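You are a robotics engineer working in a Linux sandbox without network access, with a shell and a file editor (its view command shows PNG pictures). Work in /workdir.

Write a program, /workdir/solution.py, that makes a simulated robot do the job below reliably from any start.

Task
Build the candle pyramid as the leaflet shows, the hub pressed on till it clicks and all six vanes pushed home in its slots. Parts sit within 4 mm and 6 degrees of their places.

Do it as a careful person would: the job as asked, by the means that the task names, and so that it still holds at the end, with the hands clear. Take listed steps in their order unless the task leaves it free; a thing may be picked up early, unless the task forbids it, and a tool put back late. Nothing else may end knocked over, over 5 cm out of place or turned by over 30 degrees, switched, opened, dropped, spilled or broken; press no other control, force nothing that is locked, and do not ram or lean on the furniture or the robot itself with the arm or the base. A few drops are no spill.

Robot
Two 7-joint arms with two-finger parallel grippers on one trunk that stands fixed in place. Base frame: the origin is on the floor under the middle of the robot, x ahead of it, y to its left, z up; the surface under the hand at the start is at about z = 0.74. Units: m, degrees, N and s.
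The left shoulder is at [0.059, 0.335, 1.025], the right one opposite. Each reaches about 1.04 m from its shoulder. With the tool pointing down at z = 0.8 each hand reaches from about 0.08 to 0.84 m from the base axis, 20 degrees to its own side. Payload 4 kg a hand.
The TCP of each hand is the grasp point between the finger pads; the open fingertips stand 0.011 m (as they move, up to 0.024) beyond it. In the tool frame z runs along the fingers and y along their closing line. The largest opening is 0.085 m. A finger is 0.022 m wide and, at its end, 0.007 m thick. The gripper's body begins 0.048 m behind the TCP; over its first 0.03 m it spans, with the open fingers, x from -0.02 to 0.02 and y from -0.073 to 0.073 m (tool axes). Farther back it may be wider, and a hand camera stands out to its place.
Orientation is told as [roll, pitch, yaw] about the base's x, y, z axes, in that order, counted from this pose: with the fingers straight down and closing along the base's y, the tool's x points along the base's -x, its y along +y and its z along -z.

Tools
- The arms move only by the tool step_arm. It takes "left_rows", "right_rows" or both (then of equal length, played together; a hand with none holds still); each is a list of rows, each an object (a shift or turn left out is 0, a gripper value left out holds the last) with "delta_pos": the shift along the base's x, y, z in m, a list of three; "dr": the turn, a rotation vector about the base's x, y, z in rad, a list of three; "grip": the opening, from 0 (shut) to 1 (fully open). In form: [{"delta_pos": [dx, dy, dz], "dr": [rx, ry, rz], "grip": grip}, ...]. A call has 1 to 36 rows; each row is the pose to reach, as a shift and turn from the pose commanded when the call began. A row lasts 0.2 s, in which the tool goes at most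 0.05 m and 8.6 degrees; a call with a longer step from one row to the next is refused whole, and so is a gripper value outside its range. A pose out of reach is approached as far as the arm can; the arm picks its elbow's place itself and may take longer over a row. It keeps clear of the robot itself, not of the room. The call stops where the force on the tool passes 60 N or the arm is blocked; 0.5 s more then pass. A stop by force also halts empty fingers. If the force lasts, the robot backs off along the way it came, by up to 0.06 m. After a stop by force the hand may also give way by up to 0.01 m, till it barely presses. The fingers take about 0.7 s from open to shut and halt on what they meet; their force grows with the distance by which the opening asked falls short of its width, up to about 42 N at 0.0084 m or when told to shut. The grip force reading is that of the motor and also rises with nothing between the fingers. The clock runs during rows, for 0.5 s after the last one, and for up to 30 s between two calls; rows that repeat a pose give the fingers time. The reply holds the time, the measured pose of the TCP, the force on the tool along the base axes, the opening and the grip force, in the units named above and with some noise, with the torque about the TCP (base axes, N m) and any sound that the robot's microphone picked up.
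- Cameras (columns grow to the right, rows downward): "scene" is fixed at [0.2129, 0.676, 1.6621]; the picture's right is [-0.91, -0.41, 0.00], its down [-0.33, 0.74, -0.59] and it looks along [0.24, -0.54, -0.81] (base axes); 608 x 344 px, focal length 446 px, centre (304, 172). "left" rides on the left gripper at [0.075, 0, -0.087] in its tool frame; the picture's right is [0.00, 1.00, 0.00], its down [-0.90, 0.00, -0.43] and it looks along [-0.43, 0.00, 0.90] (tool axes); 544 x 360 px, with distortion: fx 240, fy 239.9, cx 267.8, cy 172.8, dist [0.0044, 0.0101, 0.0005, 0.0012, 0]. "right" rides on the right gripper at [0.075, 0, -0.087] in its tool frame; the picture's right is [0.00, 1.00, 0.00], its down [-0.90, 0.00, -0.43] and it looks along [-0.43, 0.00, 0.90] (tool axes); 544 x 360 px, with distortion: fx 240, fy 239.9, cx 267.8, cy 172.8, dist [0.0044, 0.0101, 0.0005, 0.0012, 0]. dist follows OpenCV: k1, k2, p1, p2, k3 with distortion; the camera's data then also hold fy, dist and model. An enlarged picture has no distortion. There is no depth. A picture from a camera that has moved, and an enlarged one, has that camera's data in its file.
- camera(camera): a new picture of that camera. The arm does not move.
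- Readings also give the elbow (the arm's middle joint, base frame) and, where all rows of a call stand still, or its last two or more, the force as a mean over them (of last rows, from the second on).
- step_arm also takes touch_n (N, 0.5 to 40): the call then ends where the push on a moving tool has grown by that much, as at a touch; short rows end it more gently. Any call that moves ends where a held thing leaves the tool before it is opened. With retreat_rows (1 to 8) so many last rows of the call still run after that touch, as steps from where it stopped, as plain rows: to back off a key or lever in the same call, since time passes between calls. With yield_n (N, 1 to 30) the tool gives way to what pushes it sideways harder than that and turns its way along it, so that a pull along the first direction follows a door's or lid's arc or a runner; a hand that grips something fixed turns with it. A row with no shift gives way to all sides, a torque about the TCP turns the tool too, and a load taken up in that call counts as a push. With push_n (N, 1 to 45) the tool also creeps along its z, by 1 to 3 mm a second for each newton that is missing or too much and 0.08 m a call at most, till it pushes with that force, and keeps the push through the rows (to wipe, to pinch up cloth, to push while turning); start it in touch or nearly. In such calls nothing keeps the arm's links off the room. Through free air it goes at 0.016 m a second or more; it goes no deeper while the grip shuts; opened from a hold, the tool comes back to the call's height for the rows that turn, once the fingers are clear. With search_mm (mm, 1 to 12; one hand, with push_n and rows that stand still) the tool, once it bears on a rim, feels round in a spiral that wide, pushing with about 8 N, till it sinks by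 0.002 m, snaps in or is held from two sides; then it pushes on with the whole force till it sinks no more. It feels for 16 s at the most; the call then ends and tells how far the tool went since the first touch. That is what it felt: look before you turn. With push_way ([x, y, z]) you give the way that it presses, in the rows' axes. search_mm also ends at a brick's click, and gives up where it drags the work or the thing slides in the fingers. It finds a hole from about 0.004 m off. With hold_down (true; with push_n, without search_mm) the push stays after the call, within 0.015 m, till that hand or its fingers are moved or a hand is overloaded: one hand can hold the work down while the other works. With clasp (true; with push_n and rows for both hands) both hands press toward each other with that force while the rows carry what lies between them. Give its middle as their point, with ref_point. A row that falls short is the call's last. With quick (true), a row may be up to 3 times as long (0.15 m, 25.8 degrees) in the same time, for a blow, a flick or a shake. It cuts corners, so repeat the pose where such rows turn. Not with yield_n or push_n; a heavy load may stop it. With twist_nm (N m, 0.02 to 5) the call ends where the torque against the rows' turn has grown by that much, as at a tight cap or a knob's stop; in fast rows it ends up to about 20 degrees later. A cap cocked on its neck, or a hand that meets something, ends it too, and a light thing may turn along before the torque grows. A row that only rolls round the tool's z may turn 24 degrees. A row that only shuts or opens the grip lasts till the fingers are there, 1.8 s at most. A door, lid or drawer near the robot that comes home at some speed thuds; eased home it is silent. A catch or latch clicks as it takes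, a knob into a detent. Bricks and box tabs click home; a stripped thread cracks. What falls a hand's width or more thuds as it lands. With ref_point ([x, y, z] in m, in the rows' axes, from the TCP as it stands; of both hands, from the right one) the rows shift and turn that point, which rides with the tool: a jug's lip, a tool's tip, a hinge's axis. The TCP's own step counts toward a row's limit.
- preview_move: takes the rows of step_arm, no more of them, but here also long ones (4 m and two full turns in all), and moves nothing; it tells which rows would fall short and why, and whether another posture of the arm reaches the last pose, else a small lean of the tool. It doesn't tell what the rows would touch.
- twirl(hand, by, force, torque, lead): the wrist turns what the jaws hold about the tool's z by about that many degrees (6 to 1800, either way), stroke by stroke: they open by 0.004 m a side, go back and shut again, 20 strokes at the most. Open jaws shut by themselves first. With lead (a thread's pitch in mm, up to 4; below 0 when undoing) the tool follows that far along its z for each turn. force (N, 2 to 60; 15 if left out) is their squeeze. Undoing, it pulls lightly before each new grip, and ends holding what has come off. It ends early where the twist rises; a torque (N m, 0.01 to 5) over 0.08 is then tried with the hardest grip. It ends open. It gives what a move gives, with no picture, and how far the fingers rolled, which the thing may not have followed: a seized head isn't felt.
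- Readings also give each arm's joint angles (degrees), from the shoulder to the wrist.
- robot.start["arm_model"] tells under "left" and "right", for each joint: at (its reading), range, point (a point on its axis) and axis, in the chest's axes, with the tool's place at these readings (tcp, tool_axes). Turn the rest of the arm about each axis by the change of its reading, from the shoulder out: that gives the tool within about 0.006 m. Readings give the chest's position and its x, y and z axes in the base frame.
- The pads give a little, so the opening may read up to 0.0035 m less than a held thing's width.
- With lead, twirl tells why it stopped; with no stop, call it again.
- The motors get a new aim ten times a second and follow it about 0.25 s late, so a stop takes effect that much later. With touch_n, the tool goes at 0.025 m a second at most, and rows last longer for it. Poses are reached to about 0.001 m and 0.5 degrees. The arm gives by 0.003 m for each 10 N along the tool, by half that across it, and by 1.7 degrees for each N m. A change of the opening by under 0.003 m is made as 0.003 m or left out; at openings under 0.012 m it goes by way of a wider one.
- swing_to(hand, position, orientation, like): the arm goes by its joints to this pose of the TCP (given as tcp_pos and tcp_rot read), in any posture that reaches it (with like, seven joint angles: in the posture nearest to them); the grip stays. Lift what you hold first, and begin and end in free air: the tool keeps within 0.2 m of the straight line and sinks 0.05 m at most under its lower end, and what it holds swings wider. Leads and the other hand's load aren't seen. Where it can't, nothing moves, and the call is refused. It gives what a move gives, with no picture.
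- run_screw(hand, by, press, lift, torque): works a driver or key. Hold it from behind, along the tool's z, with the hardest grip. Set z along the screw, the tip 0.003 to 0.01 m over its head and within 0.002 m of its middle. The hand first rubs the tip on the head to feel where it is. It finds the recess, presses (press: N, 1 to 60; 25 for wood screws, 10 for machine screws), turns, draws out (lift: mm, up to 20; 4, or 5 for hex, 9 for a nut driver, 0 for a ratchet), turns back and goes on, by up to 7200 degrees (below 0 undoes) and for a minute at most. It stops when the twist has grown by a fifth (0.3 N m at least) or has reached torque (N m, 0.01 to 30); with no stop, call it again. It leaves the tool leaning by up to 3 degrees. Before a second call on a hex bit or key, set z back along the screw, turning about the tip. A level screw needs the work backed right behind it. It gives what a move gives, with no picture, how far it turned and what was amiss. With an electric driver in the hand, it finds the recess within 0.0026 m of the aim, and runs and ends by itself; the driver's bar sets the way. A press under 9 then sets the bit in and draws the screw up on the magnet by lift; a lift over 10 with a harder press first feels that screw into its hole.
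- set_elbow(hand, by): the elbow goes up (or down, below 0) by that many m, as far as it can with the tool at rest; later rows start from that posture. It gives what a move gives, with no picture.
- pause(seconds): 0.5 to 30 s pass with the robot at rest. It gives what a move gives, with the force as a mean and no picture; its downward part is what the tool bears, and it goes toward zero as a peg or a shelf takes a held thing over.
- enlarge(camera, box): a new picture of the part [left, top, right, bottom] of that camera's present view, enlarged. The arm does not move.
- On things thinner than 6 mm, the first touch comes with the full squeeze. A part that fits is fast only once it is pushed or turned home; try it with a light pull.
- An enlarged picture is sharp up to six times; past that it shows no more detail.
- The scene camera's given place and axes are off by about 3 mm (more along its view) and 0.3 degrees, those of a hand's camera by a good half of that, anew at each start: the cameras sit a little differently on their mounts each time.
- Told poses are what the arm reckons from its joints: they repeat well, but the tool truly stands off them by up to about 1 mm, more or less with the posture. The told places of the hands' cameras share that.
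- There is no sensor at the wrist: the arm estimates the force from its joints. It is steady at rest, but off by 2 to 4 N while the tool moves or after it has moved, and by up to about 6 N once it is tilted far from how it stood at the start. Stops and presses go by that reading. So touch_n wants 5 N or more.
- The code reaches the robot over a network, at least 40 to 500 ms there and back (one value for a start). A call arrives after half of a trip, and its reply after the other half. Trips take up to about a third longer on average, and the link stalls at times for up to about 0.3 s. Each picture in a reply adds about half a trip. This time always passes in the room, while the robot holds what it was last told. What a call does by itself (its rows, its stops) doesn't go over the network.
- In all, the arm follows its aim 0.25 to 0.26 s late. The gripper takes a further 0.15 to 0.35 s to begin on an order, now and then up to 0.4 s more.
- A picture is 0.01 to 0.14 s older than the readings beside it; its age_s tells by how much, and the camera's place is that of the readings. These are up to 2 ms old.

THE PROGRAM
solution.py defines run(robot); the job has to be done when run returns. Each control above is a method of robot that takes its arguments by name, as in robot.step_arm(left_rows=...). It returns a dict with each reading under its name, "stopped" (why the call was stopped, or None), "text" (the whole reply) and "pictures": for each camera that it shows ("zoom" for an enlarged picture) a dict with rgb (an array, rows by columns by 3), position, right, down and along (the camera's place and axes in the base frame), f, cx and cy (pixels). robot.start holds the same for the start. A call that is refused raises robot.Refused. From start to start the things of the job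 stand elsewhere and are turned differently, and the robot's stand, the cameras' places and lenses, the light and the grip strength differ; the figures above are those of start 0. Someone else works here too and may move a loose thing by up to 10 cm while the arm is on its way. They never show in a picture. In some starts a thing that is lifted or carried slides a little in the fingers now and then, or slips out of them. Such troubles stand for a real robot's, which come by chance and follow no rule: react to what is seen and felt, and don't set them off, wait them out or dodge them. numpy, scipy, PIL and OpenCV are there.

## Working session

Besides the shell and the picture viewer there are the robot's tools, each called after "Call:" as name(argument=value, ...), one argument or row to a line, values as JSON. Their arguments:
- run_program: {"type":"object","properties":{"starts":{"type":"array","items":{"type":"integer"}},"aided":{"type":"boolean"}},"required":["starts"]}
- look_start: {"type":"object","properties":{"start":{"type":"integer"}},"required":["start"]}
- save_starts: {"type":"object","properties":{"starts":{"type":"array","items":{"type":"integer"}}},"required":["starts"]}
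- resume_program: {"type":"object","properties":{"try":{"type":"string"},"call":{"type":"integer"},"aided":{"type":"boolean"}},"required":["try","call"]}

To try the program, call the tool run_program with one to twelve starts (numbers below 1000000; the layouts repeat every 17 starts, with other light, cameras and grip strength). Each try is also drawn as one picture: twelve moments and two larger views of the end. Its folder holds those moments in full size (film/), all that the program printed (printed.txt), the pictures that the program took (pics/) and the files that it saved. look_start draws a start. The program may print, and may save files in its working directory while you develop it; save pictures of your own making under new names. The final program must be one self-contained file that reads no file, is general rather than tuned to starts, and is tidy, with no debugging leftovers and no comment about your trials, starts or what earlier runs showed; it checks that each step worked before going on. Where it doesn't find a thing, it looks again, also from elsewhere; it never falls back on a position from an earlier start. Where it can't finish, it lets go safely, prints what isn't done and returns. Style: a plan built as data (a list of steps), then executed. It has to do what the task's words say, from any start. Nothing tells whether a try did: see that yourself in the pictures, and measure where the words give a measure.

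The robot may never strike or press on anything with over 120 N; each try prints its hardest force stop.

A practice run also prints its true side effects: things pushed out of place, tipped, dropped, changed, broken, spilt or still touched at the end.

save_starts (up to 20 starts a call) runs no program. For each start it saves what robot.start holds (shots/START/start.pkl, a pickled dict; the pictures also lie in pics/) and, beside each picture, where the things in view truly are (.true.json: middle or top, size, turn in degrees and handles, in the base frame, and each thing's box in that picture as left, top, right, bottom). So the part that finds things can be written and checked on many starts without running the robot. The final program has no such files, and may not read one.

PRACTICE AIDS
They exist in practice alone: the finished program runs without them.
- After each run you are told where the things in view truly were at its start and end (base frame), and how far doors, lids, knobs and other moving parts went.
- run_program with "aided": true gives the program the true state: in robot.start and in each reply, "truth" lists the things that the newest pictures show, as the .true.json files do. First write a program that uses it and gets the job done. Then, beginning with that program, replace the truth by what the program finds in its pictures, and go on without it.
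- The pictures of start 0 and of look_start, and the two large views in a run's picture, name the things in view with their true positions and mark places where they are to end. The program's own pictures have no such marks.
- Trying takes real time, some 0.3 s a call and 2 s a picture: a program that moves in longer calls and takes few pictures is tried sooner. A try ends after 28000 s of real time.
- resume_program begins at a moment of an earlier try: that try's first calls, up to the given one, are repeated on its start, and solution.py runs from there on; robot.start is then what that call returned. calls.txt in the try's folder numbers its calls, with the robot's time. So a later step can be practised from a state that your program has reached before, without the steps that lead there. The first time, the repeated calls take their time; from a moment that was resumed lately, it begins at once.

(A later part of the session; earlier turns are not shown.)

```bash
cd /workdir && ls -la . dev src && wc -l src/*.py
```

```text
.:
total 44
drwxr-xr-x  8 agent agent 4096 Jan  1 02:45 .
drwxr-xr-x 22 root  root  4096 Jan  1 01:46 ..
drwxr-xr-x  2 agent agent 4096 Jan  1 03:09 dev
-rw-r--r--  1 agent agent  519 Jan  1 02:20 mont.py
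drwxr-xr-x  2 agent agent 4096 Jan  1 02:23 pics
drwxr-xr-x 25 agent agent 4096 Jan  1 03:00 runs
drwxr-xr-x 19 agent agent 4096 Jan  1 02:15 shots
-rw-r--r--  1 agent agent 3749 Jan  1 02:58 solution.py
drwxr-xr-x  2 agent agent 4096 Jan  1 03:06 src
drwxr-xr-x  3 agent agent 4096 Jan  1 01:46 start0

dev:
total 76
drwxr-xr-x 2 agent agent 4096 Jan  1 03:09 .
drwxr-xr-x 8 agent agent 4096 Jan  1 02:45 ..
-rw-r--r-- 1 agent agent 2119 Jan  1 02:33 base.py
-rw-r--r-- 1 agent agent 3298 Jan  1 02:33 e3.py
-rw-r--r-- 1 agent agent 1771 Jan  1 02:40 e4.py
-rw-r--r-- 1 agent agent 1630 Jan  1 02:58 e5.py
-rw-r--r-- 1 agent agent 1039 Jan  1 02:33 fake0.py
-rw-r--r-- 1 agent agent 2185 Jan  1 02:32 kin0.py
-rw-r--r-- 1 agent agent 2157 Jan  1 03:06 lib.py
-rw-r--r-- 1 agent agent 2265 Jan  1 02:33 meas.py
-rw-r--r-- 1 agent agent 2247 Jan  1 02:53 refine.py
-rw-r--r-- 1 agent agent  616 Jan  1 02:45 t1.py
-rw-r--r-- 1 agent agent 2657 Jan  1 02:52 t2.py
-rw-r--r-- 1 agent agent 1573 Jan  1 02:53 t3.py
-rw-r--r-- 1 agent agent  511 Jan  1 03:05 t4.py
-rw-r--r-- 1 agent agent 1604 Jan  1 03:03 t5.py
-rw-r--r-- 1 agent agent 1533 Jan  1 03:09 t6.py
-rw-r--r-- 1 agent agent 1744 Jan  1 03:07 t7.py
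-rw-r--r-- 1 agent agent  412 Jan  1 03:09 t8.py

src:
total 56
drwxr-xr-x 2 agent agent  4096 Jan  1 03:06 .
drwxr-xr-x 8 agent agent  4096 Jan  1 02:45 ..
-rw-r--r-- 1 agent agent 13372 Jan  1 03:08 s1_geometry.py
-rw-r--r-- 1 agent agent  6028 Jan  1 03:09 s2_shapes.py
-rw-r--r-- 1 agent agent 11534 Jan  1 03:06 s3_fit.py
-rw-r--r-- 1 agent agent 10073 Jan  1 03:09 s4_search.py
  288 src/s1_geometry.py
  111 src/s2_shapes.py
  215 src/s3_fit.py
  180 src/s4_search.py
  794 total
```

```bash
cd /workdir && cat src/s1_geometry.py src/s2_shapes.py
```

```text
"""Builds the candle pyramid in the order of its leaflet.

Every part has a shape model. Parts are found by colour in the pictures of the hand cameras and
measured by fitting the edges of their models to enlarged pictures. Grasps and arm paths are chosen
against a collision model of all that was seen, and every step is checked by feel and by sight.
Lengths are in metres and angles in degrees, but the shape tables are in millimetres.
"""
import itertools

import cv2
import numpy as np
from scipy.spatial.transform import Rotation

MM = 0.001
TABLE = 0.74
TRAY_TOP = TABLE + 0.015
UP = np.array([0.0, 0.0, 1.0])

cv2.setNumThreads(1)


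class Trouble(Exception):
    """Something did not work as it should have."""


# ---------------------------------------------------------------- poses (4 x 4 matrices)

def shift(x=0.0, y=0.0, z=0.0):
    pose = np.eye(4)
    pose[:3, 3] = x, y, z
    return pose


def spin(vector):
    """The turn by a rotation vector in radians."""
    pose = np.eye(4)
    pose[:3, :3] = cv2.Rodrigues(np.array(vector, float))[0]
    return pose


def turn(axis, degrees):
    return spin(np.eye(3)["xyz".index(axis)] * np.radians(degrees))


def inverse(pose):
    back = np.eye(4)
    back[:3, :3] = pose[:3, :3].T
    back[:3, 3] = -pose[:3, :3].T @ pose[:3, 3]
    return back


def carry(pose, points):
    return np.asarray(points, float) @ pose[:3, :3].T + pose[:3, 3]


def unit(vectors):
    vectors = np.asarray(vectors, float)
    return vectors / np.maximum(np.linalg.norm(vectors, axis=-1, keepdims=True), 1e-12)


def length(vector):
    return float(np.linalg.norm(vector))


def angle(a, b):
    return float(np.degrees(np.arccos(np.clip(unit(a) @ unit(b), -1, 1))))


def heading(vector):
    return float(np.degrees(np.arctan2(vector[1], vector[0])))


def wrapped(degrees, period=360.0):
    return (degrees + period / 2) % period - period / 2


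def between(a, b):
    """The shift and the rotation vector, in base axes, that lead from pose a to pose b."""
    return b[:3, 3] - a[:3, 3], Rotation.from_matrix(b[:3, :3] @ a[:3, :3].T).as_rotvec()


def moved(pose, by, rotation=(0, 0, 0)):
    """The pose shifted along the base axes and turned about its own origin."""
    result = pose.copy()
    result[:3, :3] = spin(rotation)[:3, :3] @ pose[:3, :3]
    result[:3, 3] += by
    return result


def blend(a, b, share):
    by, rotation = between(a, b)
    return moved(a, by * share, rotation * share)


def aligned(pose, axis):
    """The pose turned the shortest way so that its z lies along the axis."""
    normal = np.cross(pose[:3, 2], axis)
    return moved(pose, 0.0, unit(normal) * np.radians(angle(pose[:3, 2], axis)))


def upright(x, y, z, yaw=0.0):
    return shift(x, y, z) @ turn("z", yaw)


FINGERS_DOWN = turn("y", 180)


# ---------------------------------------------------------------- solids

def ring(radius, count, first=0.0):
    return [(radius * np.cos(a), radius * np.sin(a)) for a in np.radians(first + np.arange(count) * 360 / count)]


class Lathe:
    """A turned solid about z. The profile lists (z, radius), bores are further circles on it."""

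    def __init__(self, colour, profile, at=(0, 0), bores=(), smooth=()):
        self.colour = colour
        self.z, self.r = np.array(profile, float).T * MM
        self.at = np.array([*at, 0.0]) * MM
        self.middle = self.at + [0, 0, (self.z[0] + self.z[-1]) / 2]
        self.reach = float(np.hypot(self.r, self.z - self.middle[2]).max())
        self.outline = np.array([(self.z[0], 0), *zip(self.z, self.r), (self.z[-1], 0)])
        self.run = np.diff(self.outline, axis=0)
        self.normal = unit(self.run[:, ::-1] * [-1, 1])
        bend = np.sum(self.normal[1:] * self.normal[:-1], axis=1)
        self.sharp = (bend < 0.85) & ~np.isin(np.round(self.z / MM, 3), smooth)
        self.bores = np.array(bores, float).reshape(-1, 2) * MM
        self.corners = self.at + [(x, y, z) for z, r in zip(self.z, self.r) for x, y in ring(r, 16)]

    def edges(self, eye, spacing):
        """Points and tangents of the rims and of the outline as seen from the eye."""
        ex, ey, ez = eye - self.at
        away, toward = max(np.hypot(ex, ey), 1e-6), np.arctan2(ey, ex)
        points, tangents = [], []
        for i, (z, r) in enumerate([*zip(self.z, self.r), *self.bores]):
            phi = toward + np.linspace(0, 2 * np.pi, max(12, int(2 * np.pi * r / spacing)), endpoint=False)
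            if i < len(self.z):
                facing = [nz * (ez - z) + nr * (away * np.cos(phi - toward) - r) > 0
                          for nz, nr in self.normal[i:i + 2]]
                phi = phi[facing[0] | facing[1] if self.sharp[i] else facing[0] ^ facing[1]]
            points.append(np.c_[r * np.cos(phi), r * np.sin(phi), np.full(len(phi), z)])
            tangents.append(np.c_[-np.sin(phi), np.cos(phi), np.zeros(len(phi))])
        for (z, r), (dz, dr), (nz, nr) in zip(self.outline, self.run, self.normal):
            cosine = (r - nz / nr * (ez - z)) / away if nr > 1e-6 else 2.0
            if abs(cosine) < 1:
                count = max(1, int(np.hypot(dz, dr) / spacing))
                share = (np.arange(count)[:, None] + 0.5) / count
                for phi in toward + np.arccos(cosine) * np.array([-1, 1]):
                    out = np.array([np.cos(phi), np.sin(phi), 0])
                    points.append(out * r + UP * z + share * (out * dr + UP * dz))
                    tangents.append(np.tile(unit(out * dr + UP * dz), (count, 1)))
        return np.concatenate(points) + self.at, np.concatenate(tangents)

    def hides(self, points, eye, skin):
        """Which of the points the solid hides from the eye."""
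        start, ray = points - self.at, eye - points
        rise = np.where(np.abs(ray[:, 2:]) < 1e-9, 1e-9, ray[:, 2:])
        levels = np.clip(self.z, self.z[0] + 2e-4, self.z[-1] - 2e-4)
        nearest = -np.sum(start[:, :2] * ray[:, :2], axis=1) / np.maximum(np.sum(ray[:, :2] ** 2, axis=1), 1e-12)
        share = np.c_[(levels - 1e-4 - start[:, 2:]) / rise, (levels + 1e-4 - start[:, 2:]) / rise, nearest]
        x, y, z = (start[:, k:k + 1] + share * ray[:, k:k + 1] for k in range(3))
        inside = np.hypot(x, y) < np.interp(z, self.z, self.r, left=-1, right=-1) + skin
        return np.any(inside & (share > 0.002) & (share < 1), axis=1)

    def distance(self, points):
        local = points - self.at
        z, r = local[:, 2], np.hypot(local[:, 0], local[:, 1])
        offset = np.c_[z, r][:, None] - self.outline[:-1]
        share = np.clip(np.sum(offset * self.run, axis=2) / np.sum(self.run ** 2, axis=1), 0, 1)
        gap = np.sqrt(np.sum((offset - share[..., None] * self.run) ** 2, axis=2).min(axis=1))
        return np.where(r < np.interp(z, self.z, self.r, left=-1, right=-1), -gap, gap)

    def surface(self, spacing):
        """Evenly spread points of the surface with their normals."""
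        areas = np.hypot(*self.run.T) * (self.outline[1:, 1] + self.outline[:-1, 1]) * np.pi
        count = max(8, int(areas.sum() / spacing ** 2))
        place = np.interp((np.arange(count) + 0.5) / count, np.r_[0, np.cumsum(areas)] / areas.sum(),
                          np.arange(len(self.outline)))
        piece, phi = place.astype(int), np.arange(count) * np.pi * (3 - np.sqrt(5))
        first, last = self.outline[piece, 1], self.outline[piece + 1, 1]
        r = np.sqrt(first ** 2 + (place - piece) * (last ** 2 - first ** 2))
        z = self.outline[piece, 0] + (place - piece) * self.run[piece, 0]
        out = np.c_[np.cos(phi), np.sin(phi), np.zeros(count)]
        return (self.at + out * r[:, None] + UP * z[:, None],
                out * self.normal[piece, 1:] + UP * self.normal[piece, :1])


class Prism:
    """A convex polygon, listed anticlockwise, drawn out between two heights in a frame of its own."""

    def __init__(self, colour, polygon, heights, frame=np.eye(4)):
        self.colour = colour
        polygon, (low, high) = np.array(polygon, float) * MM, np.array(heights, float) * MM
        n = len(polygon)
        self.corners = carry(frame, np.r_[np.c_[polygon, np.full(n, low)], np.c_[polygon, np.full(n, high)]])
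        side = np.roll(polygon, -1, axis=0) - polygon
        self.normal = np.r_[unit(np.c_[side[:, 1], -side[:, 0], np.zeros(n)]), [-UP, UP]] @ frame[:3, :3].T
        self.level = np.sum(self.normal * self.corners[[*range(n), 0, n]], axis=1)
        self.faces = [[i, (i + 1) % n, (i + 1) % n + n, i + n] for i in range(n)]
        self.faces += [list(range(n)), list(range(n, 2 * n))]
        self.lines = [line for i in range(n) for line in (
            (i, (i + 1) % n, i, n), (i + n, (i + 1) % n + n, i, n + 1), (i, i + n, i, (i - 1) % n))]
        self.middle = (self.corners.min(axis=0) + self.corners.max(axis=0)) / 2
        self.reach = float(np.linalg.norm(self.corners - self.middle, axis=1).max())

    def edges(self, eye, spacing):
        facing = self.normal @ eye > self.level
        points, tangents = [np.zeros((0, 3))], [np.zeros((0, 3))]
        for a, b, one, other in self.lines:
            sharp = self.normal[one] @ self.normal[other] < 0.5
            if facing[one] != facing[other] or (sharp and facing[one]):
                run = self.corners[b] - self.corners[a]
                count = max(1, int(length(run) / spacing))
                points.append(self.corners[a] + (np.arange(count)[:, None] + 0.5) / count * run)
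                tangents.append(np.tile(unit(run), (count, 1)))
        return np.concatenate(points), np.concatenate(tangents)

    def hides(self, points, eye, skin):
        room, rate = self.level + skin - points @ self.normal.T, (eye - points) @ self.normal.T
        share = room / np.where(np.abs(rate) < 1e-12, 1e-12, rate)
        enter = np.where(rate < 0, share, 0.002).max(axis=1)
        return np.maximum(enter, 0.002) < np.minimum(np.where(rate >= 0, share, 1).min(axis=1), 1)

    def distance(self, points):
        return (points @ self.normal.T - self.level).max(axis=1)

    def surface(self, spacing):
        points, normals = [], []
        for face, normal in zip(self.faces, self.normal):
            for k in range(1, len(face) - 1):
                a, b, c = self.corners[[face[0], face[k], face[k + 1]]]
                count = int(round(length(np.cross(b - a, c - a)) / 2 / spacing ** 2))
                out = np.sqrt((np.arange(count)[:, None] + 0.5) / max(count, 1))
                across = (np.arange(count)[:, None] * 0.618 + 0.5) % 1
                points.append(a + out * (b - a + across * (c - b)))
                normals.append(np.tile(normal, (count, 1)))
        return np.concatenate(points), np.concatenate(normals)


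def block(colour, x, y, z, frame=np.eye(4)):
    return Prism(colour, [(x[0], y[0]), (x[1], y[0]), (x[1], y[1]), (x[0], y[1])], z, frame)


class Shape:
    """Solids that make up one thing. Marks are flat figures on it that give edges alone."""

    def __init__(self, solids, marks=()):
        self.solids, self.marks = solids, marks
        self.corners = np.concatenate([solid.corners for solid in solids])
        self.middle = (self.corners.min(axis=0) + self.corners.max(axis=0)) / 2
        self.reach = float(np.linalg.norm(self.corners - self.middle, axis=1).max())
        self.samples = {}

    def edges(self, eye, spacing):
        """The points, tangents and colours of the edges that the thing itself leaves in view."""
        found = [(*solid.edges(eye, spacing), solid) for solid in (*self.solids, *self.marks)]
        points, tangents = (np.concatenate([part[k] for part in found]) for k in range(2))
        colours = np.concatenate([np.full(len(part[0]), part[2].colour, dtype=object) for part in found])
        inward = np.concatenate([np.sign(part[2].middle[2] - part[0][:, 2]) for part in found])
        owner = np.concatenate([np.full(len(part[0]), i) for i, part in enumerate(found)])
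        seen = ~self.hides(points, eye, -2e-4)
        for i, solid in enumerate(self.solids if len(self.solids) > 1 else ()):
            check = seen & (owner != i) & (owner < len(self.solids))
            seen[check] = solid.distance(points[check] + 4e-4 * inward[check, None] * UP) > -1e-4
        return points[seen], tangents[seen], colours[seen]

    def hides(self, points, eye, skin):
        hidden, sight = np.zeros(len(points), bool), unit(points - eye)
        for solid in self.solids:
            offset = solid.middle - eye
            near = ~hidden & (offset @ offset - (sight @ offset) ** 2 < (solid.reach + abs(skin)) ** 2)
            if near.any():
                hidden[near] = solid.hides(points[near], eye, skin)
        return hidden

    def distance(self, points):
        return np.min([solid.distance(points) for solid in self.solids], axis=0)

    def surface(self, spacing):
        """Points, normals and colours of the outer surface."""
        if spacing not in self.samples:
            found = [(*solid.surface(spacing), solid.colour) for solid in self.solids]
            points, normals = (np.concatenate([part[k] for part in found]) for k in range(2))
            colours = np.concatenate([np.full(len(part[0]), part[2], dtype=object) for part in found])
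            outer = self.distance(points + 2e-4 * normals) > 0
            self.samples[spacing] = points[outer], normals[outer], colours[outer]
        return self.samples[spacing]


# ---------------------------------------------------------------- the parts of the kit

def mirrored(half):
    return [(x, -y) for x, y in half] + half[::-1]


def socket(colour, low, high, radius, mouth, at):
    return Lathe(colour, [(low, radius), (high, radius)], at, bores=[(high, mouth)])


def slot_frame(index):
    """A slot of the hub: x points out of it and y along its slanted width."""
    return turn("z", 60 * index) @ shift(HUB_RADIUS * MM, 0, SLOT_HEIGHT * MM) @ turn("x", SLOT_SLANT)


BASE_TOP, BEARING_TOP, POST_SOCKET_TOP, CUP_TOP = 16.0, 36.0, 30.0, 34.0
POST_CIRCLE, CUP_CIRCLE, FIGURE_CIRCLE = 68.0, 89.0, 30.0
DISC_LOW, DISC_TOP, FIGURE_SOCKET_TOP, SHAFT_TOP = 16.0, 22.0, 31.0, 208.0
HUB_RADIUS, HUB_TOP, KNOB_TOP, SLOT_HEIGHT, SLOT_SLANT = 31.5, 24.0, 48.0, 14.0, 45.0
PEG, TENON, TANG, POST_LENGTH, CROSS_TOP = 9.0, 12.0, 20.0, 176.0, 11.0
POST_ROW, VANE_RACKS = (-96, -32, 32, 96), list(itertools.product((-31, -156), (-97, -144, -191)))
POST_END = [(0, 2.2), (3, 4), (TENON, 4), (TENON, 8.5), (26, 8.5), (29, 6.2), (36, 8.5), (40, 8.5), (47, 7)]

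SHAPES = {
    "base": Shape(
        [Lathe("wood", [(0, 110), (BASE_TOP - 3, 110), (BASE_TOP, 108.4)]),
         socket("brass", BASE_TOP, BEARING_TOP, 11, 4.3, (0, 0))]
        + [socket("beech", BASE_TOP, POST_SOCKET_TOP, 11.5, 5.5, at) for at in ring(POST_CIRCLE, 4)]
        + [Lathe("brass", [(BASE_TOP, 15.6), (BASE_TOP + 2, 15.6), (BASE_TOP + 2, 10.2), (CUP_TOP, 10.2)], at,
                 bores=[(CUP_TOP, 8.3)]) for at in ring(CUP_CIRCLE, 4, 45)]),
    "turntable": Shape(
        [Lathe("fir", [(DISC_LOW, 49), (DISC_LOW + 1, 50), (DISC_TOP - 1, 50), (DISC_TOP, 49)]),
         Lathe("steel", [(0, 1.3), (2, 2.5), (SHAFT_TOP - 2, 2.5), (SHAFT_TOP, 1.3)])]
        + [socket("fir", DISC_TOP, FIGURE_SOCKET_TOP, 11, 4.6, at) for at in ring(FIGURE_CIRCLE, 2)]),
    "tree": Shape(
        [Lathe("leaf", [(33, 7), (40, 14), (49, 16), (59, 13), (65, 4)], smooth=(40, 49, 59, 65)),
         Lathe("bark", [(PEG, 7), (33, 7)]),
         Lathe("beech", [(0, 2), (1.5, 3), (PEG, 3)])]),
    "skep": Shape(
        [Lathe("straw", [(PEG, 15), (13, 15), (17, 14), (25, 13.3), (30, 12.5), (35, 11), (38, 9), (41, 7.5), (44, 4)],
               smooth=(44,)),
         Lathe("beech", [(0, 2), (1.5, 3), (PEG, 3)])]),
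    "post": Shape([Lathe("beech", POST_END + [(POST_LENGTH - z, r) for z, r in POST_END[::-1]])]),
    "candle": Shape([Lathe("wax", [(0, 5.7), (1.7, 7), (63, 7), (70, 2.5)], smooth=(63,))]),
    "cross": Shape(
        [block("red", (-59, 59), (-8, 8), (0, CROSS_TOP), turn("z", yaw)) for yaw in (0, 90)]
        + [Lathe("red", [(0, 15), (CROSS_TOP, 15)], bores=[(CROSS_TOP, 6), (0, 6)])]
        + [Lathe("red", [(0, 11.5), (CROSS_TOP, 11.5)], at, bores=[(CROSS_TOP, 6.2), (0, 6.2)])
           for at in ring(POST_CIRCLE, 4)]),
    "hub": Shape(
        [Lathe("maple", [(0, HUB_RADIUS - 1), (1, HUB_RADIUS), (HUB_TOP - 1, HUB_RADIUS), (HUB_TOP, HUB_RADIUS - 1)]),
         Lathe("red", [(HUB_TOP, 8), (40, 8), (46, 4.5), (KNOB_TOP, 1.5)], smooth=(40, 46, KNOB_TOP))],
        [block("slot", (-0.1, 0.1), (-5.5, 5.5), (-1.8, 1.8), slot_frame(k)) for k in range(6)]),
    "vane": Shape(
        [Prism("veneer", mirrored([(TANG, 11), (95, 24), (103.5, 18), (107, 7.5)]), (-1.5, 1.5)),
         Prism("veneer", mirrored([(0, 2.5), (3, 5), (TANG + 1, 5)]), (-1.5, 1.5))]),
    "post tray": Shape(
        [block("wood", (-135, 135), (-130, 167), (-15, 0))]
        + [Lathe("wood", [(0, radius), (height, radius)], (x, y)) for x, y, radius, height in
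           [(x, 0, 11.5, 13) for x in POST_ROW] + [(x, -85, 12, 9) for x in POST_ROW]
           + [(-71, 104, 16.5, 17), (29, 104, 10, 10), (99, 104, 10, 10)]]),
    "vane tray": Shape(
        [block("wood", (-175, 92), (-210, 88), (-15, 0))]
        + [block("wood", (x - 3.5, x + 3.5), (-14, 14), (0, 10)) for x in (-35, 35)]
        + [block("wood", (x + 24, x + 94), (y + side - 2.5, y + side + 2.5), (0, 9))
           for x, y in VANE_RACKS for side in (-4.5, 4.5)]),
    "leaflet": Shape([Prism("paper", [(-110, 0), (110, 0), (0, 274)], (-211, 211), turn("x", 90))]),
}

# What each tray keeps, and where.
KEPT = {
    "post tray": [("post", shift(x * MM, 0, MM)) for x in POST_ROW]
    + [("candle", shift(x * MM, -85 * MM, 0)) for x in POST_ROW],
    "vane tray": [("cross", shift(0, 0, 10 * MM))]
    + [("vane", shift(x * MM, y * MM, 7.5 * MM) @ turn("y", -9.8) @ turn("x", 90)) for x, y in VANE_RACKS],
}

# The tilts about y at which a loose part comes to rest.
RESTS = {"turntable": (0, 18, 36, 105), "tree": (0, 78), "skep": (0, 98), "post": (0, 90), "candle": (0, 90),
         "cross": (0,), "hub": (0, 90, 135), "vane": (0,)}

# Round parts with sockets or slots: after how many degrees they repeat, and how many turns to try.
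TURNS = {"turntable": (180, 10), "hub": (60, 6)}


# ---------------------------------------------------------------- the hand, in the tool's frame

WIDEST = 0.085
CAMERA = shift(0.075, 0, -0.087) @ turn("y", -25.5) @ turn("z", 90)


def fingertip(opening):
    """How far the fingertips stand beyond the TCP."""
    return np.sqrt(0.0575 ** 2 - (opening / 2 - 0.0057) ** 2) - 0.033


def hand_shape(opening):
    """The fingers and the palm, as far as the hand's own camera sees them."""
    y, z = opening / 2 / MM, fingertip(opening) / MM
    sides = [[(y, z - 38), (y + 7, z - 38), (y + 7, z), (y, z)],
             [(y + 7, z - 38), (y + 14, z - 38), (y + 14, z - 8), (y + 7, z - 4)],
             [(7, -78), (20, -84), (y + 13, z - 52), (y + 13, z - 38), (y + 1, z - 38)],
             [(25, -88), (66, -88), (y + 32, z - 52), (y + 13, z - 38), (y + 8, z - 50)]]
    side_view = turn("z", 90) @ turn("x", 90)
    solids = [block("hand", (-32, 32), (-40, 40), (-140, -70)), block("hand", (-21, 21), (-18, 18), (-70, -56))]
    for yaw in (0, 180):
        for polygon, half in zip(sides, (11, 8, 20, 14)):
            solids.append(Prism("hand", polygon, (-half, half), turn("z", yaw) @ side_view))
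    return Shape(solids)
```

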